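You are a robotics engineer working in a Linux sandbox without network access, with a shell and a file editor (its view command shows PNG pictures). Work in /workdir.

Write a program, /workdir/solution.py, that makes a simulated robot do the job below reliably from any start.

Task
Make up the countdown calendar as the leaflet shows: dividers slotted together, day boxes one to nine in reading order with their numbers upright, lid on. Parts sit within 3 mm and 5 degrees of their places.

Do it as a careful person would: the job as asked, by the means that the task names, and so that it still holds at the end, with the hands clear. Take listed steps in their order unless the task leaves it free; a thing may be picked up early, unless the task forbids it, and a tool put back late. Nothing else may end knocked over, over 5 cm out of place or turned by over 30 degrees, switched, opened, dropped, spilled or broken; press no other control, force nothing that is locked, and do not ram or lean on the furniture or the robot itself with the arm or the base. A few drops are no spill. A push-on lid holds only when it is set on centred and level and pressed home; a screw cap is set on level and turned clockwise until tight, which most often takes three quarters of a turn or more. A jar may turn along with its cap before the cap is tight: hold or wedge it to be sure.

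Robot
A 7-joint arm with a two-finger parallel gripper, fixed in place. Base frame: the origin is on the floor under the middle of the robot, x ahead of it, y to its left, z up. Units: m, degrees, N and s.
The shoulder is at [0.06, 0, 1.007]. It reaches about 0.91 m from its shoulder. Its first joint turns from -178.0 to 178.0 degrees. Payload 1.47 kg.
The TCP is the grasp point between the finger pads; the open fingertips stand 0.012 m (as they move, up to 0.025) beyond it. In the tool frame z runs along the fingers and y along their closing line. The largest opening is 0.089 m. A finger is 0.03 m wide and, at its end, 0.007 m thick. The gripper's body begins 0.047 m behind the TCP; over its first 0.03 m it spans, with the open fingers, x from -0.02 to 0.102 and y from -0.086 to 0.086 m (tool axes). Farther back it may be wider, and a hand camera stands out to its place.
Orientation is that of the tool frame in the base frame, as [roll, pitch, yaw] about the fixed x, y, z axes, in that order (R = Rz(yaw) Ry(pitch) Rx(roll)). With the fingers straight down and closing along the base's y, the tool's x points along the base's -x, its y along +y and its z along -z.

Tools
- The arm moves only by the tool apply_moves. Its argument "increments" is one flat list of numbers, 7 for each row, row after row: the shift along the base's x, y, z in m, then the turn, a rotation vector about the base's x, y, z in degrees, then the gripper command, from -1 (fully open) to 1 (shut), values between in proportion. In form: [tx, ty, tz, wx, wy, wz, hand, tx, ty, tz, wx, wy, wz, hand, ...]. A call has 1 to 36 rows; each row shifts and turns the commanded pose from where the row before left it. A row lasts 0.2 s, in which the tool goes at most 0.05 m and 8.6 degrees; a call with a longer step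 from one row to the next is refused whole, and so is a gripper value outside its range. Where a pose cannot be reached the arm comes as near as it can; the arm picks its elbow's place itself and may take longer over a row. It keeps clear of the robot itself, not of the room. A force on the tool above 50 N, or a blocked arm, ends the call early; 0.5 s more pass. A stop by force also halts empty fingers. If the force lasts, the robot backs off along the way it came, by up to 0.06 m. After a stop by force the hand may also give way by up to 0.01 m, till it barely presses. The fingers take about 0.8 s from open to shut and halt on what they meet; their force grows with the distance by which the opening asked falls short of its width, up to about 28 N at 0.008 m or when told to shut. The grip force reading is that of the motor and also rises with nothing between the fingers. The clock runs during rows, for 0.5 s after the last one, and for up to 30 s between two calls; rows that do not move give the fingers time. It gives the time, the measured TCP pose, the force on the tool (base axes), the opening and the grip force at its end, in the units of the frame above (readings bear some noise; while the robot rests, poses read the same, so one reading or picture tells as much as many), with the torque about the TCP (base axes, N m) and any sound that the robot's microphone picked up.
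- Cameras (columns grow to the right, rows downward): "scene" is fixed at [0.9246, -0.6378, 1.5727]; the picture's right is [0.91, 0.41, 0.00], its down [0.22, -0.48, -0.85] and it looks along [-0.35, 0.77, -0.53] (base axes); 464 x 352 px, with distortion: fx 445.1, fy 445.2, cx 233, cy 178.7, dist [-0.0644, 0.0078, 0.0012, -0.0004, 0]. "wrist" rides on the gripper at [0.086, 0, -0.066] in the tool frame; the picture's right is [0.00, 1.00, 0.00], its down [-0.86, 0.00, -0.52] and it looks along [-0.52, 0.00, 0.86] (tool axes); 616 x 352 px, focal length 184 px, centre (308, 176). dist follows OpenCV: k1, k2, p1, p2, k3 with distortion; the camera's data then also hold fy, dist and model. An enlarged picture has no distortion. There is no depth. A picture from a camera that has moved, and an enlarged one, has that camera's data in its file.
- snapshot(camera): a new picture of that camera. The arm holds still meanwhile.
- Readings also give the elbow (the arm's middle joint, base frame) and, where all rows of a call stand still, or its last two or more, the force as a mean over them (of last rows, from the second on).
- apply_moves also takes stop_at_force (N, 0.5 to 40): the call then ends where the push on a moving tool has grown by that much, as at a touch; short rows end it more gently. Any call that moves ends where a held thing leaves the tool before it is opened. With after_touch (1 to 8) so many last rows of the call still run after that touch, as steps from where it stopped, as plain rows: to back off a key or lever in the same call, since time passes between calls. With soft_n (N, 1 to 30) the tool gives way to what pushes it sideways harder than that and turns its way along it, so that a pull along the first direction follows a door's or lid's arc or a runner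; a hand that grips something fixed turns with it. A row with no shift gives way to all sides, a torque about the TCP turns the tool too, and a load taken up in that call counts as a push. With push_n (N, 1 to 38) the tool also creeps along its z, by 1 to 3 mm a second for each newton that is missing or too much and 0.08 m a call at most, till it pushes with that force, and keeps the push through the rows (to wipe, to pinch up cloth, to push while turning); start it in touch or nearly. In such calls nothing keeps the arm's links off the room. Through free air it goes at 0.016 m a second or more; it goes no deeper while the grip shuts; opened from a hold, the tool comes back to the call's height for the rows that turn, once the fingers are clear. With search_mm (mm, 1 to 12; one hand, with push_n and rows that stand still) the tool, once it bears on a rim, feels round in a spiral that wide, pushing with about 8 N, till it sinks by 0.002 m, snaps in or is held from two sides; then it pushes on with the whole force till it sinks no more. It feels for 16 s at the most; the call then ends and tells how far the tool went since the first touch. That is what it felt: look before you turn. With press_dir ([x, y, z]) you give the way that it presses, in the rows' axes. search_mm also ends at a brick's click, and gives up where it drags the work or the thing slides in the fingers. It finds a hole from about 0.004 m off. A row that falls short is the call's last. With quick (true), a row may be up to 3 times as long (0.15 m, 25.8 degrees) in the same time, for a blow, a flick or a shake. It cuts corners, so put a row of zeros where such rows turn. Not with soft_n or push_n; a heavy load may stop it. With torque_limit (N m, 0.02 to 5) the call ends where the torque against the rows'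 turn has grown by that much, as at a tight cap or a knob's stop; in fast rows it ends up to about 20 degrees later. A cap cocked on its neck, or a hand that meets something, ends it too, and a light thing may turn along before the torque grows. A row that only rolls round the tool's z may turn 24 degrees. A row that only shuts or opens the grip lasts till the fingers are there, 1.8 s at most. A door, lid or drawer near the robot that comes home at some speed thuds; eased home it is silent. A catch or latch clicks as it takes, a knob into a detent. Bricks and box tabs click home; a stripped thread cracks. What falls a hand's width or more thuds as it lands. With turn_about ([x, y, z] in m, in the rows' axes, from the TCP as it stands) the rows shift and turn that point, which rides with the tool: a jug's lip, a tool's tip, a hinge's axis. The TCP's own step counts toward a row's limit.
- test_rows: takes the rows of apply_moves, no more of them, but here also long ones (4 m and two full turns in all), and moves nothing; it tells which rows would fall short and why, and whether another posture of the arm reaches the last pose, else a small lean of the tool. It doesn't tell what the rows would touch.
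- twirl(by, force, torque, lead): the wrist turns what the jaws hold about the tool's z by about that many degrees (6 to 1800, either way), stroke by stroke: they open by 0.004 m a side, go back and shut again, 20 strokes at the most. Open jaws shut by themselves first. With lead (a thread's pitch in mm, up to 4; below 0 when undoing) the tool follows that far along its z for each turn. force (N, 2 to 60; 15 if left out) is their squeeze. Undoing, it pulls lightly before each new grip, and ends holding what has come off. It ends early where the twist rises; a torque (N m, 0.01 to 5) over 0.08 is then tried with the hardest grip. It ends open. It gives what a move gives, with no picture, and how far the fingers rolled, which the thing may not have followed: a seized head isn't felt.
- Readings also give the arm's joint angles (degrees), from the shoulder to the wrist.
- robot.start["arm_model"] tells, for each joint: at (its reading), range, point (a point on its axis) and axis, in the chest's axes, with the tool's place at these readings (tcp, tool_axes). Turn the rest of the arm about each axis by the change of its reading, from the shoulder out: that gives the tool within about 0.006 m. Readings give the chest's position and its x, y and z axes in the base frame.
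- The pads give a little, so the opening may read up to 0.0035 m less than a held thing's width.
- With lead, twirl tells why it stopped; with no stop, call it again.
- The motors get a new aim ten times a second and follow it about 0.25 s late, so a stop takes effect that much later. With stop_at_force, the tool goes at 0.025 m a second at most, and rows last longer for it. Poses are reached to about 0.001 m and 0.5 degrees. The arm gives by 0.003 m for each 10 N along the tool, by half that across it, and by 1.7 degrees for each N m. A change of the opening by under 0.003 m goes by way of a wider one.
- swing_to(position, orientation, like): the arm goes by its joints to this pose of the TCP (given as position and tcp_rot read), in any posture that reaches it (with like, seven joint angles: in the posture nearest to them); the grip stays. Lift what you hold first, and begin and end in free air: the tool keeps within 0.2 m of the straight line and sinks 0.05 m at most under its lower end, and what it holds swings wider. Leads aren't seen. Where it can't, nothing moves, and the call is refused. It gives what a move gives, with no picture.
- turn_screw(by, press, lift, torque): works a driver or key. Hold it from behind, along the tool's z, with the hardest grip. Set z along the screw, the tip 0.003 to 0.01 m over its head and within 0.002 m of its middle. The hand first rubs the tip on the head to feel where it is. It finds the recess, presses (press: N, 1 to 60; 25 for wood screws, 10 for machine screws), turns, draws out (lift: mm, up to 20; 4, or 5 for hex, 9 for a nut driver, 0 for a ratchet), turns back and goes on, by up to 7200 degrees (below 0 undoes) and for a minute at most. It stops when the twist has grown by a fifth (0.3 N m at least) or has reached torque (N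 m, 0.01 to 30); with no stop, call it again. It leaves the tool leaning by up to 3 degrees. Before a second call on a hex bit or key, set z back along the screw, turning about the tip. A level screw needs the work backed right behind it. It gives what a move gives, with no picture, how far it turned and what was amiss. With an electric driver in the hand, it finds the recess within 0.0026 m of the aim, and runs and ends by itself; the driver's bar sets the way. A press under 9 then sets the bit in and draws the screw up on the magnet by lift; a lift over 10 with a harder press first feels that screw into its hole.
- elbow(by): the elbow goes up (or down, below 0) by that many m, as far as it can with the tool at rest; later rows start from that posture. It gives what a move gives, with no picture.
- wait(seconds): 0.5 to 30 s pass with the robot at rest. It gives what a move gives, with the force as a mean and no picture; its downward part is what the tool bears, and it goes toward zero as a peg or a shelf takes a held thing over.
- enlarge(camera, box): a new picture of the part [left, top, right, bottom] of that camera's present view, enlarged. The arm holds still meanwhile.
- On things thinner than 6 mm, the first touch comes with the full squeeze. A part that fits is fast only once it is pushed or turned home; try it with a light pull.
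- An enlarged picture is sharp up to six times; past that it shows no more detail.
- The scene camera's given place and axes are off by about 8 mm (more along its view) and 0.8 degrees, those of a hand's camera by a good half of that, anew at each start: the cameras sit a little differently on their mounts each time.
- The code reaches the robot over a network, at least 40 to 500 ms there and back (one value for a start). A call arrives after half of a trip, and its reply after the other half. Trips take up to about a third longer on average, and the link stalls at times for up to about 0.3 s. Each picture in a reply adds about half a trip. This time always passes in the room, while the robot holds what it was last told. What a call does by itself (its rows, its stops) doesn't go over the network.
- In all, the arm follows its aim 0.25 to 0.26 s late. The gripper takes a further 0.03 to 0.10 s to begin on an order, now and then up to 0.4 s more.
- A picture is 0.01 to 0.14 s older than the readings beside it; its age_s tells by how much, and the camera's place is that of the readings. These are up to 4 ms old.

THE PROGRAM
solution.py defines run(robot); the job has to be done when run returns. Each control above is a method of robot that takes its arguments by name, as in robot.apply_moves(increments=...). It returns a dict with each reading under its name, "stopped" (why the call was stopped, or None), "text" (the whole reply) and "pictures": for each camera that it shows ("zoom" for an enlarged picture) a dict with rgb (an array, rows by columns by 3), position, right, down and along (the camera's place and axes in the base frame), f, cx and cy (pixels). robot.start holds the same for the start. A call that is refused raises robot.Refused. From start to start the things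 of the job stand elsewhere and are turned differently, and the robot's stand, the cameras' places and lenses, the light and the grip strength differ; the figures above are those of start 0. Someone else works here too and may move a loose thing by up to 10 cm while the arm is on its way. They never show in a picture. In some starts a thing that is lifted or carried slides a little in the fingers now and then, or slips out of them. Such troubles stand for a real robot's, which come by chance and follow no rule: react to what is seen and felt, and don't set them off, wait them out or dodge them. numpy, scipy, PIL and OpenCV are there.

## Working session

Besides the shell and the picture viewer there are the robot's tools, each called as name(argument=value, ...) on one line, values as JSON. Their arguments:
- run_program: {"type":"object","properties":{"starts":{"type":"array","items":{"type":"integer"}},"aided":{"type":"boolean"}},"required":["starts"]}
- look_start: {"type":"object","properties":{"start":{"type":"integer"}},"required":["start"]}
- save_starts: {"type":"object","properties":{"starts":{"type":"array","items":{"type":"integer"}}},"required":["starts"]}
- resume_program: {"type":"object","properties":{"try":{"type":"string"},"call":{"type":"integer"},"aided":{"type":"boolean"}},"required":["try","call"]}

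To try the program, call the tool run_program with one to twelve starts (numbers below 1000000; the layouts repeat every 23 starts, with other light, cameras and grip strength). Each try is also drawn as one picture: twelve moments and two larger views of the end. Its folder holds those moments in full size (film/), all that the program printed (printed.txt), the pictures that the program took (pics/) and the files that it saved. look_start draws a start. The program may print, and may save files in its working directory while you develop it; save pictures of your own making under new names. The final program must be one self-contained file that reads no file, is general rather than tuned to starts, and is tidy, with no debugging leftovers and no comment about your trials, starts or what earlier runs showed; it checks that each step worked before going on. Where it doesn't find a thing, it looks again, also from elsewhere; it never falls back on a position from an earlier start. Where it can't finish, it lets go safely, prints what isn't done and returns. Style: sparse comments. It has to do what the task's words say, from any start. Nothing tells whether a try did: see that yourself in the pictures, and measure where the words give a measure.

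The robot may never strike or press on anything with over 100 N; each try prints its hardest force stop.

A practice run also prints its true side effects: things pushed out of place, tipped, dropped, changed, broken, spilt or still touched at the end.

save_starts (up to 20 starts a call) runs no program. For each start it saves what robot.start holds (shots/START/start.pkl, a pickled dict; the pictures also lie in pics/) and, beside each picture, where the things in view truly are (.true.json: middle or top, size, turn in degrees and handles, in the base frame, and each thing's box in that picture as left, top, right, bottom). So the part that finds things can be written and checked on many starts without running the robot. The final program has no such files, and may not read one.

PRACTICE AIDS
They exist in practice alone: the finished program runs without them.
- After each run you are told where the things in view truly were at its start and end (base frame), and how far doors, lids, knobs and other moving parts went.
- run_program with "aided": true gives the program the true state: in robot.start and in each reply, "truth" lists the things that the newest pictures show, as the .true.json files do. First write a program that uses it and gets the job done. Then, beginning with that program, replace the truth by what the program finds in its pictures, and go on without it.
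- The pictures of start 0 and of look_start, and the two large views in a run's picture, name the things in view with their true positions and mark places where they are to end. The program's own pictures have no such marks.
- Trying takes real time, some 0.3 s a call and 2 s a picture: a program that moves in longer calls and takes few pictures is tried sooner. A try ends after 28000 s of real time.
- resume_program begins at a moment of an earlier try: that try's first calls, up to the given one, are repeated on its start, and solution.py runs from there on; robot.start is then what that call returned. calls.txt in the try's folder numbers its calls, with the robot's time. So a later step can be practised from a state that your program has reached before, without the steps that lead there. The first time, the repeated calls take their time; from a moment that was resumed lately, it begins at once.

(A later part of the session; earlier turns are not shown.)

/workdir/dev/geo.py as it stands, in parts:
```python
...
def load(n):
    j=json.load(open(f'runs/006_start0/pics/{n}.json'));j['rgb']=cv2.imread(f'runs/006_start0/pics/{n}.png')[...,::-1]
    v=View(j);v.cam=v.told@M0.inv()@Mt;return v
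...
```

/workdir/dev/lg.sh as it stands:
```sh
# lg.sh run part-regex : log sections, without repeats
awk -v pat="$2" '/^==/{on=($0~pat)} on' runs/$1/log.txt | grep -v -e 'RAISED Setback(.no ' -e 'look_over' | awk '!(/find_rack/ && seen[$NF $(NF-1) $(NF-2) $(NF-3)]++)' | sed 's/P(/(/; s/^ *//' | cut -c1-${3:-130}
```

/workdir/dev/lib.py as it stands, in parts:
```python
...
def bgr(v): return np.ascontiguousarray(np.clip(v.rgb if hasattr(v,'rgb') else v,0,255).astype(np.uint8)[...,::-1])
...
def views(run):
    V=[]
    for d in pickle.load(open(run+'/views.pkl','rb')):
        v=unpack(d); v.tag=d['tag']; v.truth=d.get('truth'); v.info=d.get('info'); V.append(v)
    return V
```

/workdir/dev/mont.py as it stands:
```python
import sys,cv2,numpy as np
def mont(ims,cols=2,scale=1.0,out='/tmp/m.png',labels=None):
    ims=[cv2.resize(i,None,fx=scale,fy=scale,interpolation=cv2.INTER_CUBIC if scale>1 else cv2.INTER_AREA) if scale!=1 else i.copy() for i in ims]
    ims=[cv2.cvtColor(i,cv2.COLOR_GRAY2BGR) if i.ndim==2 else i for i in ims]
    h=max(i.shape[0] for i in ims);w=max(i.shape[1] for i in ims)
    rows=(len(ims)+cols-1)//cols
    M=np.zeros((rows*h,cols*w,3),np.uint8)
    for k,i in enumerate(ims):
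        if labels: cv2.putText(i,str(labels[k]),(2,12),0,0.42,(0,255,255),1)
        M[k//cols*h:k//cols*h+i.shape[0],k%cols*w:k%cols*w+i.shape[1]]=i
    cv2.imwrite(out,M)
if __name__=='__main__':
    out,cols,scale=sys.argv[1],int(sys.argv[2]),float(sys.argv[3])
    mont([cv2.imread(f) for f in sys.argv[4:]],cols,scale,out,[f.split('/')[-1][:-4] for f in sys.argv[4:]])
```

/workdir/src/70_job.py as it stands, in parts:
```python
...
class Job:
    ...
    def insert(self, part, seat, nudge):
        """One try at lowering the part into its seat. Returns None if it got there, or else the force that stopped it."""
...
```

```bash
cd /workdir && cat src/50_card.py src/55_lid.py src/40_box.py
```

```text
# A divider's frame lies in the middle of its top edge, with x along it. The rack's lies level with the top edges.
CARD_HALF, CARD_THICK, CARD_HEIGHT = 0.077, 0.002, 0.034
CARD_TINTS = {"brown": (0.23, -0.40), "grey": (0.0, 0.03)}
RACK_HALF, RACK_TOP, RACK_RAILS = (0.066, 0.076), 0.040, 0.020
RACK_SLOTS = (-0.06, -0.02, 0.02, 0.06)


def card_paint(kind, white):
    return Paint(white + CARD_TINTS[kind], 0.16)


def ridge_of(image, width):
    """How much each pixel stands out from those this many rows above and below it."""
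    image = image.astype(np.float32)
    above, below = (np.linalg.norm(image - shifted(image, 0, s * width), axis=-1) for s in (1, -1))
    return np.minimum(above, below) / np.sqrt(image.mean(-1) + 20)


def spot_rack(view, board, white, avoid):
    """The rack is a patch of bare wood on the green board, crossed by thin bright lines."""
    plan = Plan(board.raised(RACK_RAILS), 0.46, 0.24, 0.002)
    image, valid = plan.of(view)
    bare = np.clip((tint(image) - white)[..., 0] / 0.12 + 1.3, 0, 1)
    valid &= np.abs(avoid.inv()(plan.points)[..., :2]).max(-1) > RIM_OUT + 0.005
    layers = np.dstack([(bare - 0.5) * valid, np.log(image[..., 2] + 10)]).astype(np.float32)
    found = []
    for angle in range(0, 180, 3):
        both, point = plan.turned(layers, angle)
        wood, light = both[..., 0], both[..., 1]
        inner = cv2.blur(wood, (61, 69))
        sides = [shifted(cv2.blur(wood, (9, 69)), s * 40, 0) for s in (1, -1)]
        ends = [shifted(cv2.blur(wood, (61, 5)), 0, s * 42) for s in (1, -1)]
        lines = cv2.blur(np.clip(2 * light - shifted(light, 0, 3) - shifted(light, 0, -3), -0.3, 1), (65, 1))
        lines = cv2.dilate(lines, np.ones((69, 1), np.uint8))
        value, where = best_pixel(inner - (sum(sides) + np.minimum(*ends)) / 3 + 0.5 * lines)
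        found.append((value, angle, point(*where)))
    value, angle, middle = max(found, key=lambda f: f[0])
    return value, Pose(middle, board.R @ rz(wrap(angle, 180))).raised(RACK_TOP - RACK_RAILS)


def fit_rack(view, rack, white):
    """The rack's pose from the dividers in it, and the kind of divider in each slot."""
    plan = Plan(rack, 0.11, 0.10, 0.0005)
    image, valid = plan.of(view)
    like = {kind: card_paint(kind, white)(image) * valid for kind in CARD_TINTS}
    ridge = np.clip(ridge_of(image, 5) / 3, 0, 1)
    layers = np.dstack([ridge * like["grey"], ridge * like["brown"]]).astype(np.float32)
    rows = [int(y / plan.step) for y in RACK_SLOTS]
    found = []
    for angle in np.arange(-6, 6.1, 0.5):
        both, point = plan.turned(layers, angle)
        line_worth = cv2.blur(both, (309, 1)).max(-1)
        value, where = best_pixel(sum(shifted(line_worth, 0, row) for row in rows)[150:-150, 180:-180])
        found.append((value, angle, point(where[0] + 180, where[1] + 150)))
    value, angle, middle = max(found, key=lambda f: f[0])
    rack = Pose(middle, rack.R @ rz(angle))
    kinds = []
    for y in RACK_SLOTS:
        x = np.r_[-0.074:-0.067:8j, 0.067:0.074:8j, -0.02:0.02:8j]
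        colours = view.sample(view.project(rack(np.column_stack([x, y + 0 * x, 0 * x]))))
        shares = {kind: np.mean(card_paint(kind, white)(colours)) for kind in CARD_TINTS}
        kind = max(shares, key=shares.get)
        kinds.append(kind if shares[kind] > 0.4 else None)
    return rack, kinds, value


def edge_strip(view, card, x, y):
    """The picture on the plane of a divider's top edge: one row for each y, one column for each x."""
    grid = np.stack([*np.meshgrid(x, y), np.zeros((len(y), len(x)))], -1)
    uv = view.project(card(grid))
    return view.sample(uv), view.inside(uv, 1)


def card_line(view, card, reach, paint):
    """Marks on the middle line of a divider's top edge."""
    step = 0.00025
    x, y = np.arange(-0.073, 0.073, 0.0005), np.arange(-reach - 0.003, reach + 0.003, step)
    strip, valid = edge_strip(view, card, x, y)
    worth = cv2.blur((np.clip(ridge_of(strip, 9) / 2, 0, 1) * paint(strip) * valid).astype(np.float32), (17, 9))
    worth = worth[12:-12, 4::8]
    model = np.column_stack([x[4::8], np.zeros((worth.shape[1], 2))])
    _, normal = across(view, placed(card, np.hstack([model, np.tile([1, 0, 0], (len(model), 1))])))
    found = card(model + y[12 + worth.argmax(0), None] * [0, 1, 0])
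    ok = view.inside(view.project(found)) & ~hidden_by_hand(view, found)
    return Marks(view, model[ok], view.project(found)[ok], normal[ok], np.clip(worth.max(0) / 0.5, 0, 1)[ok])


def end_strength(view, card, side, reach, paint):
    """Places on the line of a divider's top edge; how much each looks like its end, and like a crease within it."""
    ray = card.inv()(view.cam.p) - [side * CARD_HALF, 0, 0]
    stretch = np.linalg.norm(ray) / ray[2]
    x = side * (CARD_HALF + stretch * np.arange(-reach - 0.003, reach + 0.003, 0.0001))
    strip, valid = edge_strip(view, card, x, np.array([-0.0027, -0.0022, -0.0003, 0, 0.0003, 0.0022, 0.0027]))
    middle, beside = strip[2:5].mean(0), strip[[0, 1, 5, 6]].mean(0)
    n = int(np.clip(15000 * view.pixel_size(card([side * CARD_HALF, 0, 0])), 3, 14))

    def change(values):
        kernel = np.r_[np.ones(n), 0, -np.ones(n)] / n
        steps = [np.convolve(channel, kernel, "same") for channel in values.T]
        return np.linalg.norm(steps, axis=0) / np.sqrt(middle.mean() + 20)

    ridge = np.tanh(np.linalg.norm(middle - beside, axis=1) / np.sqrt(middle.mean() + 20) / 1.5)
    inside = np.convolve(paint(middle) * ridge, np.r_[np.zeros(24), np.ones(21)] / 21, "same") * valid.all(0)
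    end = np.minimum(change(middle), change(middle - beside)) * inside
    return x[30:-30], end[30:-30], (change(middle) * inside)[30:-30]


def card_end(view, card, side, reach, paint):
    """A mark on one end of a divider's top edge."""
    x, worth, _ = end_strength(view, card, side, reach, paint)
    worth = worth * np.exp(-0.7 * np.linspace(-1, 1, len(x)) ** 2)
    model = np.array([[side * CARD_HALF, 0, 0]])
    uv = view.project(card([[x[worth.argmax()], 0, 0]]))
    normal = unit(view.project(card(model * 1.001)) - view.project(card(model)))
    return Marks(view, model, uv, normal, 8 * np.clip([worth.max() / 0.8], 0, 1) ** 2)


def fit_card(view, card, paint):
    """A divider that stands in the rack or the case, seen from within its own plane."""
    level = 0.01, 0.01, 0.01
    card, _ = fit_pose(lambda pose, reach: [card_line(view, pose, reach, paint)], card,
                       (0.006, 0.003, 0.0015), (0.01, 5, *level, 3), card.R)

    def match(pose, reach):
        return [card_line(view, pose, 0.0015, paint)] + [card_end(view, pose, side, reach, paint) for side in (1, -1)]

    return fit_pose(match, card, (0.008, 0.003, 0.0015), (5, 1, *level, 1), card.R)


def fit_held_card(views, card, paint):
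    """A divider that may have slid or swung between the pads, from a picture of each end that is in sight."""
    x, z, pitch = np.meshgrid(np.arange(-6, 6.1, 0.2) / 1000, np.arange(-13, 4.1, 0.5) / 1000, np.arange(-16, 16.1, 0.2))
    cos, sin = np.cos(np.radians(pitch)), np.sin(np.radians(pitch))
    score = -0.12 * (np.abs(x) / 0.001 + np.abs(z) / np.where(z < 0, 0.006, 0.002) + np.abs(pitch) / 2)
    for side, view in views.items():
        eye = card.inv()(view.cam.p)
        places, end, crease = end_strength(view, card, side, 0.022, paint)

        def seen_at(depth):
            along, up = x + side * CARD_HALF * cos - depth * sin, z - side * CARD_HALF * sin - depth * cos
            return side * (eye[0] + (along - eye[0]) * eye[2] / np.maximum(eye[2] - up, 0.01))

        top, bottom = seen_at(0), seen_at(CARD_HEIGHT)
        score += np.interp(np.maximum(top, bottom), side * places, end / (end.max() + 0.5), 0, 0)
        score += 0.5 * np.interp(top, side * places, np.tanh(crease / 3), 0, 0) * (bottom > top + 0.0007)
    best = np.argmax(score)
    return card @ Pose([x.flat[best], 0, z.flat[best]], turn([0, pitch.flat[best], 0])), score.flat[best]


# The lid's frame lies in the middle of the plate's top.
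LID_HALF, LID_THICK, LID_KNOB_RADIUS, LID_KNOB_HEIGHT = 0.077, 0.005, 0.0113, 0.020


def richness(rgb, white):
    """How far a colour is from grey; the clear lid lessens that."""
    return np.log(np.linalg.norm(tint(rgb) - white, axis=-1) + 0.08)


def spot_lid(view, near, half_x, half_y, white):
    """Looks for a dulled square with a bright knob in its middle. Returns a score and a pose."""
    step = 0.002
    plan = Plan(near, half_x + 0.115, half_y + 0.115, step)
    image, valid = plan.of(view)
    rich = cv2.medianBlur(richness(image, white).astype(np.float32), 3)
    top, top_valid = Plan(near.raised(LID_KNOB_HEIGHT), half_x + 0.115, half_y + 0.115, step).of(view)
    light = np.log(top[..., 0] + 10) * Paint(white + (0.13, -0.33), 0.3)(top) ** 0.1
    knob = cv2.filter2D(light, -1, ring(step, 0, 0.009)) - cv2.filter2D(light, -1, ring(step, 0.013, 0.018))
    knob = cv2.dilate(np.clip(knob, -0.2, 0.3) * top_valid, np.ones((3, 3), np.uint8))
    layers = np.dstack([rich, valid, knob]).astype(np.float32)
    side, length = LID_HALF / step, int(0.144 / step) | 1
    best = (-1.0, near)
    for angle in range(0, 90, 3):
        turned, point = plan.turned(layers, angle)
        rich, ok = turned[..., 0], cv2.erode(turned[..., 1], np.ones((5, 5), np.uint8)) > 0.99
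        sides = []
        for dx, dy in ((1, 0), (0, 1)):
            change = shifted(rich, 2 * dx, 2 * dy) - shifted(rich, -2 * dx, -2 * dy)
            for s in (1, -1):
                edge = np.where(ok, np.clip(s * change, -0.15, 0.25), 0.02).astype(np.float32)
                sides.append(shifted(cv2.blur(edge, (1, length) if dx else (length, 1)), s * side * dx, s * side * dy))
        sides = np.sort(sides, 0)
        value, where = best_pixel((sides[0] + 2 * sides[1] + sides[2] + sides[3]) / 5 + 0.5 * turned[..., 2])
        if value > best[0]:
            best = (value, Pose(point(*where), near.R @ rz(angle)))
    return best


def lid_marks(view, lid, reach, white):
    model = square(LID_HALF, -0.0005, 0.002, 0.004)
    edges = placed(lid, model)
    uv, normal = across(view, edges)
    ok = view.inside(uv, 4) & ~hidden_by_hand(view, edges[:, :3])
    model, uv, normal = model[ok], uv[ok], normal[ok]
    if not ok.any():
        return Marks(view, model[:, :3], uv, normal, np.zeros(0))
    if not hasattr(view, "plain"):
        view.plain = cv2.medianBlur(view.rgb, 5)
    pixels = max(reach / view.pixel_size(lid.p), 1.5)
    steps, profile = profiles(view, uv, normal, pixels + 5, view.plain, spread=3)
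    rich = richness(profile, white)
    wide = np.pad(rich, ((0, 0), (7, 7)), mode="edge")
    lasting = np.clip((wide[:, :-14] - wide[:, 14:]) / 0.12, 0, 1)
    contrast = np.linalg.norm(slope(profile), axis=-1) / np.sqrt(profile.mean(-1) + 20)
    offset, height = peaks(steps, contrast, pixels, lasting)
    return Marks(view, model[:, :3], uv + offset[:, None] * normal, normal, np.clip(height / 0.15, 0, 1))


def fit_lid(views, lid, white, prior=(4, 4, 3, 3, 3, 2), reaches=(0.005, 0.003, 0.002, 0.0012, 0.001), **options):
    return fit_pose(lambda pose, reach: [lid_marks(v, pose, reach, white) for v in views], lid, reaches, prior, **options)


# A box's frame lies in the middle of its top, with the number toward -y, upright as seen from there.
BOX_HALF, BOX_HEIGHT, BOX_ROUND, KNOB_RADIUS, KNOB_HEIGHT = 0.0228, 0.032, 0.0015, 0.0064, 0.012
KNOB_AT = np.array([0, 0.002, 0])
BOX_TINTS = {1: (1.06, -0.63), 2: (0.0, 0.04), 3: (-0.66, 0.05), 4: (0.17, -1.17), 5: (-0.56, 0.72),
             6: (0.32, -0.04), 7: (-1.09, 0.59), 8: (0.53, -1.18), 9: (0.36, 0.48)}
BOX_TOLERANCE = {1: 0.28, 2: 0.12, 3: 0.20, 4: 0.22, 5: 0.25, 6: 0.14, 7: 0.28, 8: 0.24, 9: 0.25}
DARK_INK = (2, 4, 6)


class BoxPaint(Paint):
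    def __init__(self, number, white):
        super().__init__(white + BOX_TINTS[number], BOX_TOLERANCE[number])
        self.number = number


def spot_box(views, paint, plan, count=3):
    """The likeliest places of a box on this grid, best first, each with its score."""
    total, weight = 0.0, 1e-6
    for view in views:
        image, valid = plan.of(view)
        like = paint(image) * valid
        cover = cv2.filter2D(valid.astype(np.float32), -1, ring(plan.step, 0, 0.022))
        body = cv2.filter2D(like, -1, ring(plan.step, 0.008, 0.021)) / np.maximum(cover, 0.6)
        around = cv2.filter2D(like, -1, ring(plan.step, 0.040, 0.052))
        w = np.clip(cover * 2 - 1, 0, 1) * unit(view.cam.p - plan.points)[..., 2] ** 6
        total, weight = total + w * (body - 1.5 * around), weight + w
    score = (total / (weight + 0.01)).astype(np.float32)
    found = []
    for _ in range(count):
        value, where = best_pixel(score)
        found.append((value, plan.point(*where)))
        cv2.circle(score, where, int(0.04 / plan.step), -1, -1)
    return found


def box_outline(eye):
    """Edges of a box seen from this point: its outline, the creases within, and the knob's outline.

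    The paint lies to the left of each edge."""
    vertex = corners(BOX_HALF - BOX_ROUND, BOX_HALF - BOX_ROUND, BOX_ROUND - BOX_HEIGHT, -BOX_ROUND)
    faces = [(1, 5, 7, 3), (0, 2, 6, 4), (0, 4, 5, 1), (4, 6, 7, 5), (6, 2, 3, 7), (2, 0, 1, 3)]
    sides = {}
    for face in faces:
        a, b, c = vertex[list(face[:3])]
        normal = unit(np.cross(b - a, c - b))
        sides.update({(face[i - 1], face[i]): (normal @ unit(eye - a), normal) for i in range(4)})
    outline, creases = [], [np.zeros((0, 6))]
    for (a, b), (facing, normal) in sides.items():
        along = unit(vertex[b] - vertex[a])
        ends = vertex[[a, b]] + 0.0015 * np.outer([1, -1], along)
        if facing > 0 >= sides[b, a][0]:
            outline.append(line(*ends + BOX_ROUND * unit(np.cross(along, eye - ends[0])), 0.0017))
        elif a < b and min(facing, sides[b, a][0]) > 0.12:
            creases.append(line(*ends + BOX_ROUND * unit(normal + sides[b, a][1]), 0.0025))
    angle = np.radians(np.arange(0, 360, 12))
    out = np.column_stack([np.cos(angle), np.sin(angle), 0 * angle])
    height = np.where(out @ (eye - KNOB_AT) > KNOB_RADIUS, 0, KNOB_HEIGHT)
    knob = np.hstack([KNOB_AT + KNOB_RADIUS * out + height[:, None] * UP, np.cross(out, UP)])
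    return np.vstack(outline), np.vstack(creases), knob if unit(eye)[2] > 0.5 else knob[:0]


def behind_knob(eye, points):
    axis = KNOB_AT + np.linspace(0, KNOB_HEIGHT, 6)[:, None] * UP - eye
    rays = unit(points - eye)
    miss = np.linalg.norm(np.cross(rays[:, None], axis[None]), axis=-1).min(1)
    return (miss < KNOB_RADIUS + 0.0015) & (eye[2] > -0.01)


def box_marks(view, box, reach, paint, hidden=None, knob=True):
    eye = box.inv()(view.cam.p)
    parts = box_outline(eye)
    model = np.vstack(parts)
    kind = np.repeat([0, 1, 2], [len(part) for part in parts])
    edges = placed(box, model)
    uv, normal = across(view, edges)
    ok = view.inside(uv, 3) & ~hidden_by_hand(view, edges[:, :3])
    ok &= np.where(kind == 2, knob, ~behind_knob(eye, model[:, :3]))
    if hidden is not None:
        ok &= ~hidden(edges[:, :3])
    model, kind, uv, normal = model[ok], kind[ok], uv[ok], normal[ok]
    if not ok.any():
        return Marks(view, model[:, :3], uv, normal, np.zeros(0))
    size = view.pixel_size(box.p)
    pixels = max(reach / size, 1.2)
    steps, profile = profiles(view, uv, normal, pixels + 4, spread=max(1.5, 0.0005 / size))
    contrast = np.linalg.norm(slope(profile), axis=-1) / np.sqrt(profile.mean(-1) + 20)
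    like = np.pad(paint(profile), ((0, 0), (6, 6)), mode="edge")
    left, right = like[:, 12:], like[:, :-12]
    fits = np.where(kind[:, None] == 1, np.minimum(left, right) * 0.8, left * (1.15 - right))
    fits = cv2.blur(fits, (7, 1))
    offset, height = peaks(steps, contrast, pixels, fits)
    weight = np.clip(height / 0.25, 0, 1) * np.choose(kind, [1, 0.7, 2])
    return Marks(view, model[:, :3], uv + offset[:, None] * normal, normal, weight)


def fit_box(views, box, paint, prior=(4, 4, 3, 6, 6, 6), reaches=(0.004, 0.0025, 0.0015, 0.001, 0.0007),
            axes=np.eye(3), **options):
    return fit_pose(lambda pose, reach: [box_marks(view, pose, reach, paint, **options) for view in views],
                    box, reaches, prior, axes)


def number_by_colour(view, box, white):
    colours = view.sample(view.project(box(square(0.016, 0, 0.002)[:, :3])))
    return max(BOX_TINTS, key=lambda number: np.median(BoxPaint(number, white)(colours)))


def ink_by_side(view, box, paint):
    """How much ink lies where the number would be, for each quarter turn of the box."""
    plan = Plan(box, 0.024, 0.024, 0.0004)
    image, valid = plan.of(view)
    light = -np.log(image.max(-1) + 10) if paint.number in DARK_INK else np.log(image.min(-1) + 10)
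    ink = np.clip(cv2.morphologyEx(light, cv2.MORPH_TOPHAT, np.ones((13, 13), np.uint8)) / 0.35 - 0.7, 0, 1)
    shares = []
    for quarter in range(4):
        frame = (box @ Pose(R=rz(90 * quarter))).inv()
        points = frame(plan.points.reshape(-1, 3))
        patch = (np.abs(points[:, 0]) < 0.0042) & (np.abs(points[:, 1] + 0.0155) < 0.0055) & valid.ravel()
        patch[patch] = ~behind_knob(frame(view.cam.p), points[patch])
        shares.append(float(ink.ravel()[patch].sum() / max(patch.sum(), 250)))
    return np.array(shares)


def find_box(view, paint, near, spread, **options):
    """An upright or leaning box close to a point on its top. Returns its pose and the support that it has."""
    plan = Plan(Pose(near), spread + 0.04, spread + 0.04, 0.001)
    image, valid = plan.of(view)
    like = (paint(image) - 0.4) * valid
    found = []
    for angle in range(0, 90, 5):
        turned, point = plan.turned(like.astype(np.float32), angle)
        inner = cv2.blur(turned, (45, 45)) * 45 ** 2
        outer = cv2.blur(turned, (57, 57)) * 57 ** 2 - inner
        score = inner - 0.7 * outer - 2 * cv2.blur(turned, (13, 13)) * 13 ** 2
        value, where = best_pixel(score[30:-30, 30:-30])
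        found.append((value, angle, point(where[0] + 30, where[1] + 30)))
    _, angle, middle = max(found, key=lambda f: f[0])
    rough = (5, 5, 2, 0.1, 0.1, 6), (0.005, 0.003, 0.002)
    box, _ = fit_box([view], Pose(middle, rz(angle)), paint, *rough, knob=False, **options)
    box = box @ Pose(R=rz(90 * np.argmax(ink_by_side(view, box, paint))))
    fits = []
    for lean in [np.zeros(3)] + [13 * rz(a)[:, 0] for a in range(0, 360, 60)]:
        start, _ = fit_box([view], box.moved(spin=lean), paint, *rough, **options)
        fits.append(fit_box([view], start, paint, reaches=(0.002, 0.0015, 0.001, 0.0007), **options))
    box, support = max(fits, key=lambda fit: fit[1] - 0.001 * fit[0].tilt)
    ink = ink_by_side(view, box, paint)
    return box, support * (ink[0] > max(0.12, 1.5 * ink[1:].max()))
```

```bash
cd /workdir && cat > /tmp/a.py <<'E'
import sys;sys.path.insert(0,'dev')
from lib import *
for s in range(32):
    try: d=pickle.load(open(f'shots/{s}/start.pkl','rb'))
    except Exception as e: continue
    print(s,np.array(d['position']),np.array(d['tcp_rot']),np.array(d['joint angles']),np.array(d['elbow']),np.array(d['chest position']))
print(d.keys()); print(d['arm_model'])
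E
python3 /tmp/a.py; grep -n -i -m5 "out of reach" runs/015_start5/calls.txt runs/015_start18/calls.txt | cut -c1-400; ls runs/015_start5; head -5 runs/015_start5/calls.txt | cut -c1-300
```

```text
0 [0.24 0.28 1.  ] [180.   0. 180.] [  58.2  -28.6   -0.6  137.7   -0.3   70.9 -122.2] [ 0.01 -0.08  1.29] [-0.    0.    1.01]
1 [0.4  0.12 1.04] [180.   0. 180.] [  73.3  -31.8  -41.7  125.   -20.8   80.5 -140.3] [ 0.06 -0.12  1.28] [ 0.   -0.    1.01]
2 [0.37 0.36 1.03] [-180.    0. -180.] [  48.9   -0.3    0.7  107.     0.    73.3 -130.5] [0.09 0.04 1.3 ] [-0.    0.    1.01]
3 [0.23 0.28 1.05] [180.   0. 180.] [  58.7  -28.8   -0.2  130.2   -0.1   78.6 -121.5] [ 0.01 -0.08  1.29] [0.   0.   1.01]
4 [ 0.45 -0.17  1.1 ] [ 180.    0. -180.] [-48.1 -11.5  21.5 106.6   4.2  84.1 152.6] [0.07 0.02 1.3 ] [ 0.   -0.    1.01]
5 [ 0.39 -0.06  1.06] [180.   0. 180.] [  63.1  -52.4  -46.9  126.3  -35.5   94.3 -153. ] [ 0.   -0.2   1.21] [-0.    0.    1.01]
6 [0.11 0.35 1.11] [-180.    0. -180.] [ 81.7 -22.8   0.4 116.1   0.2  86.7 -97.9] [ 0.05 -0.06  1.3 ] [-0.   -0.    1.01]
7 [0.47 0.26 1.01] [-180.    0. -180.] [  27.7    0.9    4.6  108.    -0.1   71.1 -147.6] [0.11 0.03 1.3 ] [0.   0.   1.01]
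8 [-0.06  0.47  1.07] [ 180.    0. -180.] [103.8   1.7   1.   97.6   0.   80.7 -75.2] [0.04 0.06 1.3 ] [0.   0.   1.01]
9 [0.31 0.33 1.04] [180.   0. 180.] [  52.   -11.8    0.8  116.8    0.1   75.  -127.3] [ 0.05 -0.01  1.31] [-0.    0.    1.01]
10 [0.38 0.11 1.07] [180.   0. 180.] [  69.1  -37.3  -35.8  125.1  -20.8   86.8 -139.5] [ 0.04 -0.15  1.27] [ 0.   -0.    1.01]
11 [0.2  0.4  1.09] [180.   0. 180.] [  70.4   -9.8    0.   107.8    0.    82.  -109.6] [0.06 0.   1.3 ] [-0.    0.    1.01]
12 [0.09 0.47 1.09] [-180.    0.  180.] [ 86.3  -1.4   0.4  98.5   0.   82.9 -93.3] [0.06 0.05 1.3 ] [-0.   -0.    1.01]
13 [0.42 0.21 1.1 ] [-180.    0. -180.] [  52.4  -11.7  -19.4  106.1   -3.9   84.9 -146.3] [ 0.07 -0.02  1.3 ] [-0.   -0.    1.01]
14 [0.21 0.4  1.02] [180.   0. 180.] [  68.7   -9.8    0.5  118.2    0.1   71.6 -110.9] [0.06 0.   1.3 ] [-0.    0.    1.01]
15 [ 0.42 -0.2   1.07] [180.   0. 180.] [-42.2 -14.2  11.4 115.4   2.8  78.6 148.2] [0.05 0.02 1.3 ] [-0.    0.    1.01]
16 [0.42 0.08 1.08] [-180.    0.  180.] [  85.4  -41.5  -50.   117.4  -30.6   91.9 -137.5] [ 0.09 -0.17  1.25] [ 0.   -0.    1.01]
17 [0.21 0.36 1.09] [-180.    0. -180.] [  67.3  -16.3    0.7  112.9    0.2   83.5 -112. ] [ 0.05 -0.03  1.3 ] [-0.    0.    1.01]
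18 [0.04 0.35 1.01] [ 180.    0. -180.] [ 92.5 -23.8   0.3 133.9   0.1  70.  -87.3] [ 0.06 -0.07  1.29] [0.   0.   1.01]
19 [0.08 0.46 1.01] [-180.    0.  180.] [ 87.1  -3.8   0.2 113.4   0.   70.4 -92.7] [0.06 0.03 1.3 ] [0.   0.   1.01]
20 [0.05 0.41 1.  ] [-180.    0.  180.] [ 90.7 -12.4   0.3 123.9   0.1  68.6 -89. ] [ 0.06 -0.01  1.3 ] [0.   0.   1.01]
21 [0.25 0.39 1.09] [-180.    0.  180.] [  62.4   -9.3    1.2  107.1    0.2   82.2 -116.5] [0.06 0.   1.31] [ 0.   -0.    1.01]
22 [0.41 0.34 1.02] [ 180.    0. -180.] [  42.7    2.1    1.6  105.2   -0.1   72.6 -135.7] [0.11 0.04 1.3 ] [-0.   -0.    1.01]
23 [0.48 0.21 1.04] [ 180.    0. -180.] [  26.9   -2.2   -0.1  106.7    0.    75.5 -153.1] [0.1  0.02 1.3 ] [-0.    0.    1.01]
24 [0.41 0.2  1.06] [-180.    0.  180.] [  65.4  -16.   -30.8  116.1   -8.3   77.9 -142.6] [ 0.07 -0.04  1.3 ] [-0.   -0.    1.01]
25 [0.29 0.29 1.04] [ 180.    0. -180.] [  50.8  -22.     0.6  127.1    0.2   74.9 -128.7] [ 0.02 -0.05  1.3 ] [-0.   -0.    1.01]
26 [0.03 0.45 1.03] [-180.    0.  180.] [ 92.2  -6.2   1.  113.6   0.1  72.6 -86.9] [0.06 0.02 1.3 ] [0.   0.   1.01]
27 [0.45 0.18 1.09] [180.   0. 180.] [  96.8  -21.   -59.1  105.5  -18.    85.9 -139.3] [ 0.11 -0.07  1.29] [-0.    0.    1.01]
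28 [0.38 0.17 1.05] [-180.    0. -180.] [  64.3  -28.   -29.   125.5  -13.3   79.7 -139.4] [ 0.04 -0.1   1.29] [-0.    0.    1.01]
29 [0.12 0.48 1.06] [ 180.    0. -180.] [ 81.7   0.    0.7 101.2   0.   78.8 -97.6] [0.07 0.05 1.3 ] [-0.   -0.    1.01]
30 [0.24 0.46 1.09] [ 180.    0. -180.] [  67.9    2.9    0.4   93.6    0.    83.5 -111.6] [0.09 0.06 1.29] [-0.   -0.    1.01]
31 [0.29 0.43 1.07] [ 180.    0. -180.] [  61.3    2.7    0.6   96.1    0.    81.2 -118.1] [0.09 0.06 1.3 ] [-0.    0.    1.01]
dict_keys(['stopped', 'text', 'clock', 'position', 'tcp_rot', 'contact_force', 'ft_torque', 'opening', 'gripper_force', 'joint angles', 'elbow', 'chest position', 'chest axes', 'pictures', 'arm_model'])
{'at': [61.31, 2.72, 0.57, 96.09, -0.03, 81.18, -118.12], 'range': [[-175.0, 175.0], [-116.0, 118.0], [-175.0, 175.0], [-3.0, 181.0], [-175.0, 175.0], [-95.0, 178.0], [-175.0, 175.0]], 'point': [[0.06, 0.0, 0.0], [0.06, 0.0, 0.0], [0.0667, 0.0122, 0.2927], [0.0914, 0.0585, 0.2902], [0.2565, 0.3674, 0.3143], [0.2565, 0.3674, 0.3143], [0.2924, 0.4345, 0.2173]], 'axis': [[0.0, 0.0, 1.0], [-0.8772, 0.4801, 0.0], [0.0228, 0.0417, 0.9989], [-0.8819, 0.4713, 0.0005], [0.4657, 0.8716, -0.1532], [-0.882, 0.4713, 0.0], [0.0001, 0.0001, -1.0]], 'slides': [False, False, False, False, False, False, False], 'tcp': [0.2924, 0.4345, 0.0675], 'tool_axes': [[-1.0, 0.0, -0.0001], [0.0, 1.0, 0.0001], [0.0001, 0.0001, -1.0]]}
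calls.txt
film
film.png
log.txt
pics
printed.txt
solution.py
views.pkl
1 2.8 s apply_moves
2 2.9 s snapshot
3 5.1 s apply_moves
4 5.1 s snapshot
5 7.4 s apply_moves
```

```bash
cd /workdir && sh dev/lg.sh 015_start18 'box 8' 170 | head -40; sh dev/lg.sh 015_start5 'brown' 170 | head -30
```

```text
== day box 8 call 559 view 85 t 868
locate (506.1 136.9 779.9 y93.2 t0.4) ERR [-0.0 -0.1 0.1] yaw 0.2 tilt 0.4/0 sup 0.94 V85
choose_grasp (0.0 2.0 27.3 y180.0 t0.0)
confirm (506.0 136.9 779.3 y93.2 t0.4) ERR [-0.0 -0.0 -0.5] yaw 0.2 tilt 0.4/0 sup 0.93 0.88 V86
pick (0.1 2.0 27.6 y-180.0 t0.2) open 13
in_hand change [-0.3 -0.0 -0.4] [0.1 -0.1 -0.1] ERR [0.2 0.1 -0.2] yaw -0.1 tilt 0.2/0 sup 0.87 0.84 V88
lower bears: part (76.5 -81.7 32.7 y21.6 t0.7) F [0.2 0.1 1.6]
insert CAUGHT nudge [0.0 0.0 0.0] off seat (76.5 -31.7 54.7 y21.6 t0.7)
caught_side [1.0 -1.0 0.0]
lower bears: part (76.3 -79.5 32.7 y19.1 t1.4) F [-0.2 -0.8 3.7]
insert CAUGHT nudge [-0.8 0.8 0.0] off seat (76.3 -29.5 54.7 y19.1 t1.4)
caught_side [1.0 0.0 0.0]
lower bears: part (74.3 -77.9 33.0 y17.3 t1.9) F [-0.0 -0.2 2.0]
insert CAUGHT nudge [-1.6 0.8 0.0] off seat (74.3 -27.9 55.0 y17.3 t1.9)
caught_side [1.0 -1.0 0.0]
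in_hand change [0.0 0.0 -0.1] [-0.2 0.5 0.2] ERR [0.2 0.4 -0.8] yaw -0.3 tilt 1.6/2 sup 0.79 0.83 V90
lower bears: part (75.2 -76.4 32.5 y17.1 t2.0) F [0.1 -0.1 2.5]
insert CAUGHT nudge [0.0 0.0 0.0] off seat (75.2 -26.4 54.5 y17.1 t2.0)
caught_side [1.0 0.0 0.0]
lower bears: part (73.2 -75.7 32.5 y16.9 t2.0) F [-0.1 -0.0 2.5]
insert CAUGHT nudge [-0.8 0.0 0.0] off seat (73.2 -25.7 54.5 y16.9 t2.0)
caught_side [1.0 0.0 0.0]
lower bears: part (73.4 -74.3 32.6 y15.4 t2.3) F [0.3 -0.3 2.0]
insert CAUGHT nudge [-1.6 0.0 0.0] off seat (73.4 -24.3 54.6 y15.4 t2.3)
caught_side [1.0 -1.0 0.0]
in_hand change [0.2 0.1 -0.2] [-0.3 0.5 0.1] ERR [-0.1 -0.5 -0.8] yaw -0.2 tilt 1.9/2 sup 0.70 0.81 V92
lower bears: part (72.7 -73.9 32.8 y15.2 t2.4) F [0.2 -0.8 2.3]
insert CAUGHT nudge [0.0 0.0 0.0] off seat (72.7 -23.9 54.8 y15.2 t2.4)
caught_side [1.0 0.0 0.0]
lower bears: part (71.5 -73.0 33.1 y14.7 t2.4) F [0.0 0.1 2.3]
insert CAUGHT nudge [-0.8 0.0 0.0] off seat (71.5 -23.0 55.1 y14.7 t2.4)
caught_side [1.0 -1.0 0.0]
lower bears: part (70.1 -70.9 33.2 y12.4 t2.9) F [-0.2 -0.9 2.6]
insert CAUGHT nudge [-1.6 0.8 0.0] off seat (70.1 -20.9 55.2 y12.4 t2.9)
caught_side [1.0 0.0 0.0]
lower bears: part (166.8 -208.1 -29.2 y79.8 t0.1) F [-0.1 -0.2 1.9]
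put_aside done
locate (350.6 301.0 779.7 y36.7 t0.4) ERR [-0.5 -0.1 -0.1] yaw -0.3 tilt 0.4/0 sup 0.93 V96
choose_grasp (0.0 2.0 27.3 y180.0 t0.0)
confirm (350.6 301.0 779.8 y36.7 t0.4) ERR [-0.4 -0.0 -0.0] yaw -0.3 tilt 0.4/0 sup 0.91 0.90 V97
== brown divider call 20 view 10 t 39.3
find_rack (359.9 445.8 787.6 y-45.0 t0.0) (grey brown None brown)
locate (345.7 431.6 787.6 y-45.0 t0.0) ERR [16.7 -17.4 -0.4] yaw 0.0 tilt 0.0/0 sup 0.78 V10
choose_grasp (0.0 0.0 11.5 y0.0 t0.0)
confirm (347.0 431.4 787.6 y-45.0 t0.0) ERR [18.0 -17.6 -0.4] yaw -0.0 tilt 0.0/0 sup 0.97 0.91 V11
pick (0.6 -0.0 12.1 y-0.0 t0.0) open 2.1
in_hand change [0.0 0.0 0.0] [0.0 0.0 0.0] ERR [-17.8 17.7 0.9] yaw -0.3 tilt 0.1/2 sup 0.91 0.95 V13
lower bears: part (-0.2 24.2 35.1 y-179.7 t0.1) F [-0.1 0.6 2.6]
insert CAUGHT nudge [0.0 0.0 0.0] off seat (0.2 0.8 55.1 y0.3 t0.1)
caught_side [-1.0 0.0 0.0]
lower bears: part (-0.5 25.0 34.5 y179.9 t0.4) F [-0.3 0.6 1.7]
insert CAUGHT nudge [-0.8 0.0 0.0] off seat (0.5 -0.0 54.5 y-0.1 t0.4)
caught_side [-1.0 0.0 0.0]
lower bears: part (-2.8 25.2 34.1 y-179.9 t0.2) F [0.1 0.2 1.4]
insert CAUGHT nudge [-1.6 0.0 0.0] off seat (2.8 -0.2 54.1 y0.1 t0.2)
caught_side [-1.0 0.0 0.0]
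in_hand change [0.0 0.0 0.0] [0.0 0.0 0.0] ERR [-17.8 17.6 0.0] yaw 0.1 tilt 0.4/0 sup 0.95 0.95 V15
lower bears: part (-0.3 25.3 34.2 y-179.9 t0.2) F [-0.4 0.1 2.0]
insert CAUGHT nudge [0.0 0.0 0.0] off seat (0.3 -0.3 54.2 y0.1 t0.2)
caught_side [-1.0 0.0 0.0]
lower bears: part (-0.2 25.2 34.4 y179.9 t0.2) F [-0.3 -0.3 2.8]
insert CAUGHT nudge [-0.8 0.0 0.0] off seat (0.2 -0.2 54.4 y-0.1 t0.2)
caught_side [-1.0 0.0 0.0]
lower bears: part (-1.8 25.5 33.8 y179.9 t0.3) F [-0.1 -0.1 2.0]
insert CAUGHT nudge [-1.6 0.0 0.0] off seat (1.8 -0.5 53.8 y-0.1 t0.3)
caught_side [-1.0 0.0 0.0]
in_hand change [0.0 0.0 0.0] [0.0 0.0 0.0] ERR [-17.4 18.3 0.4] yaw -0.1 tilt 0.2/0 sup 0.95 0.96 V17
lower bears: part (0.3 25.1 32.9 y-179.9 t0.6) F [-0.2 0.5 1.9]
insert CAUGHT nudge [0.0 0.0 0.0] off seat (-0.3 -0.1 52.9 y0.1 t0.6)
caught_side [-1.0 0.0 0.0]
```

View /workdir/runs/015_start16/film.png

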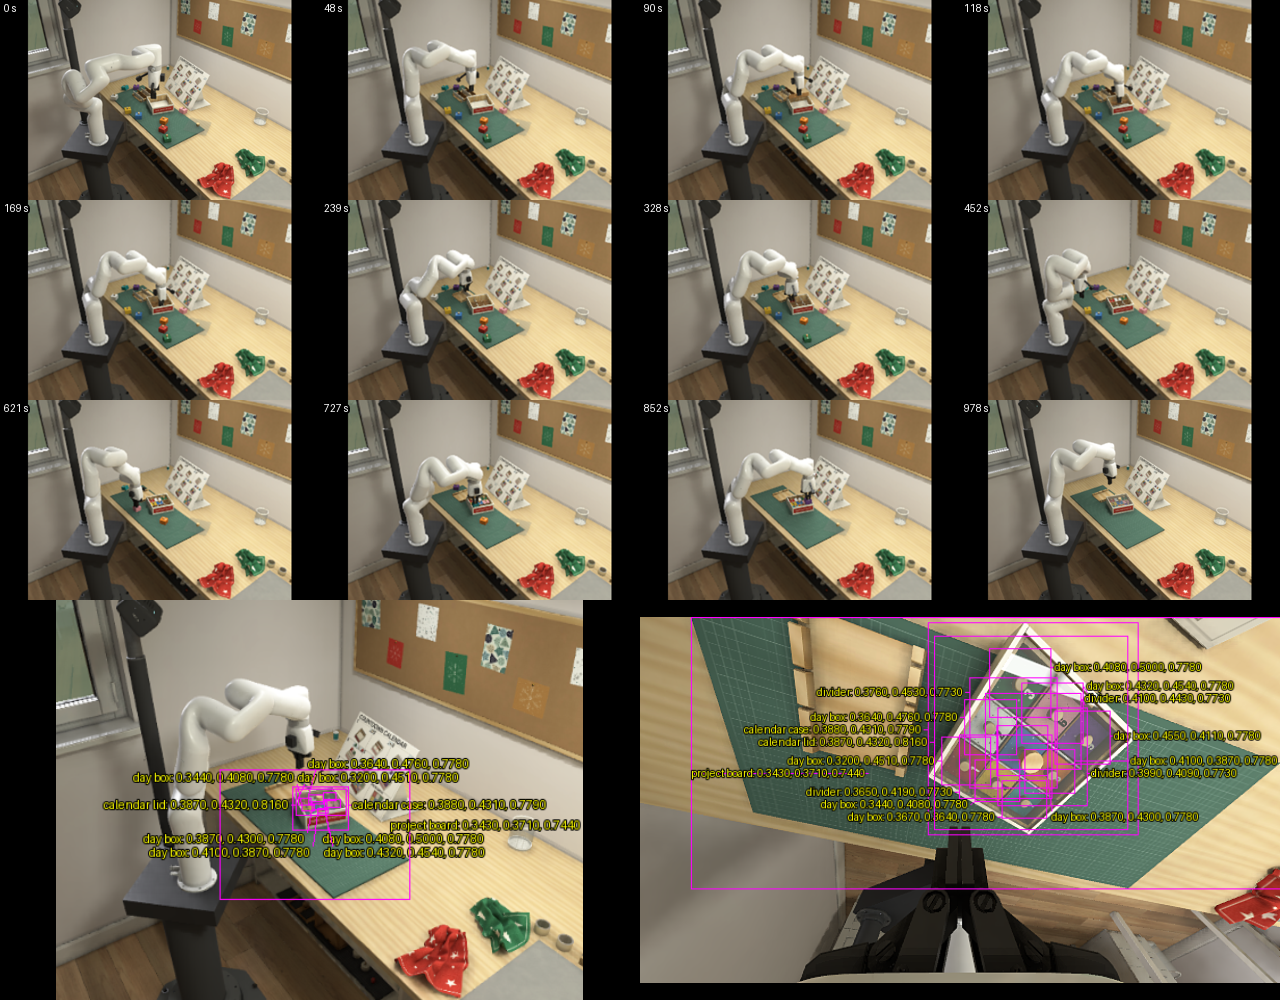

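```bash
cd /workdir && cat dev/mont.py; cat > /tmp/a.py <<'E'
import sys;sys.path.insert(0,'dev')
from lib import *
ims=[]
for s in (1,8,16,21):
    V=[v for v in views(f'runs/015_start{s}') if v.info['part']=='lid']
    print(s,[(v.tag,) for v in V][:12])
    for t in ('locate/','confirm','sight'):
        c=[v for v in V if t in v.tag+'/' and 'look_over' not in v.tag]
        if c: ims.append(bgr(c[0]))
mont(ims,3)
E
python3 /tmp/a.py | cut -c1-400; python3 dev/stats.py '015_*' divider | tail -20
```

```text
import sys,cv2,numpy as np
def mont(ims,cols=2,scale=1.0,out='/tmp/m.png',labels=None):
    ims=[cv2.resize(i,None,fx=scale,fy=scale,interpolation=cv2.INTER_CUBIC if scale>1 else cv2.INTER_AREA) if scale!=1 else i.copy() for i in ims]
    ims=[cv2.cvtColor(i,cv2.COLOR_GRAY2BGR) if i.ndim==2 else i for i in ims]
    h=max(i.shape[0] for i in ims);w=max(i.shape[1] for i in ims)
    rows=(len(ims)+cols-1)//cols
    M=np.zeros((rows*h,cols*w,3),np.uint8)
    for k,i in enumerate(ims):
        if labels: cv2.putText(i,str(labels[k]),(2,12),0,0.42,(0,255,255),1)
        M[k//cols*h:k//cols*h+i.shape[0],k%cols*w:k%cols*w+i.shape[1]]=i
    cv2.imwrite(out,M)
if __name__=='__main__':
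    out,cols,scale=sys.argv[1],int(sys.argv[2]),float(sys.argv[3])
    mont([cv2.imread(f) for f in sys.argv[4:]],cols,scale,out,[f.split('/')[-1][:-4] for f in sys.argv[4:]])
1 [('pick/locate/look_over',), ('pick/locate/look_over',), ('pick/locate/look_over',), ('pick/locate',), ('pick/confirm',), ('sight',), ('pick/locate',), ('pick/confirm',), ('sight',), ('sight',), ('sight',), ('pick/locate',)]
8 [('pick/locate/look_over',), ('pick/locate/look_over',), ('pick/locate/look_over',), ('pick/locate',), ('pick/confirm',), ('sight',), ('pick/locate',), ('pick/confirm',), ('sight',), ('pick/locate',), ('pick/confirm',), ('sight',)]
16 [('pick/locate/look_over',), ('pick/locate/look_over',), ('pick/locate/look_over',), ('pick/locate',), ('pick/confirm',), ('sight',)]
21 [('pick/locate/look_over',), ('pick/locate/look_over',), ('pick/locate/look_over',), ('pick/locate',), ('pick/confirm',), ('sight',)]
start5 n divider locate RAISED Setback('no brown divider stands in the rack')
start5 n divider locate RAISED Setback('no brown divider stands in the rack')
start5 n divider locate RAISED Setback('no brown divider stands in the rack')
start8 y divider SLIDE in_hand change [-1.2 0.0 3.0] [0.0 0.6 -0.0] ERR [-0.0 0.3 1.0] yaw -0.3 tilt 0.6/0 sup 0.98 0.83 V26
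start8 y divider seated False ERR [-0.5 0.2 -0.3] yaw -0.0 tilt 0.0/0 sup 0.95 V27
start8 y divider locate RAISED Setback('no grey divider stands in the rack')
start8 y divider locate RAISED Setback('no grey divider stands in the rack')
start8 y divider locate RAISED Setback('no grey divider stands in the rack')
start8 y divider locate RAISED Setback('no grey divider stands in the rack')
start8 y divider locate RAISED Setback('no grey divider stands in the rack')
start8 y divider locate RAISED Setback('no grey divider stands in the rack')
start8 y divider locate RAISED Setback('no grey divider stands in the rack')
start8 y divider locate RAISED Setback('no grey divider stands in the rack')
start8 y divider locate RAISED Setback('no grey divider stands in the rack')
start8 y divider locate RAISED Setback('no grey divider stands in the rack')
inserts 146 caught 109
locate 54 mean [ 0.05  0.05 -0.32 -0.04  0.  ] sd [0.52 0.46 0.15 0.29 0.  ]
confirm 53 mean [-0.11 -0.04 -0.32  0.07  0.  ] sd [0.51 0.55 0.15 0.51 0.  ]
in_hand 47 mean [-0.   -0.04  0.1   0.09  0.3 ] sd [0.41 0.41 0.76 0.22 0.44]
seated 37 mean [-0.07 -0.15 -0.35  0.01  0.  ] sd [0.6  0.69 0.2  0.19 0.  ]
```

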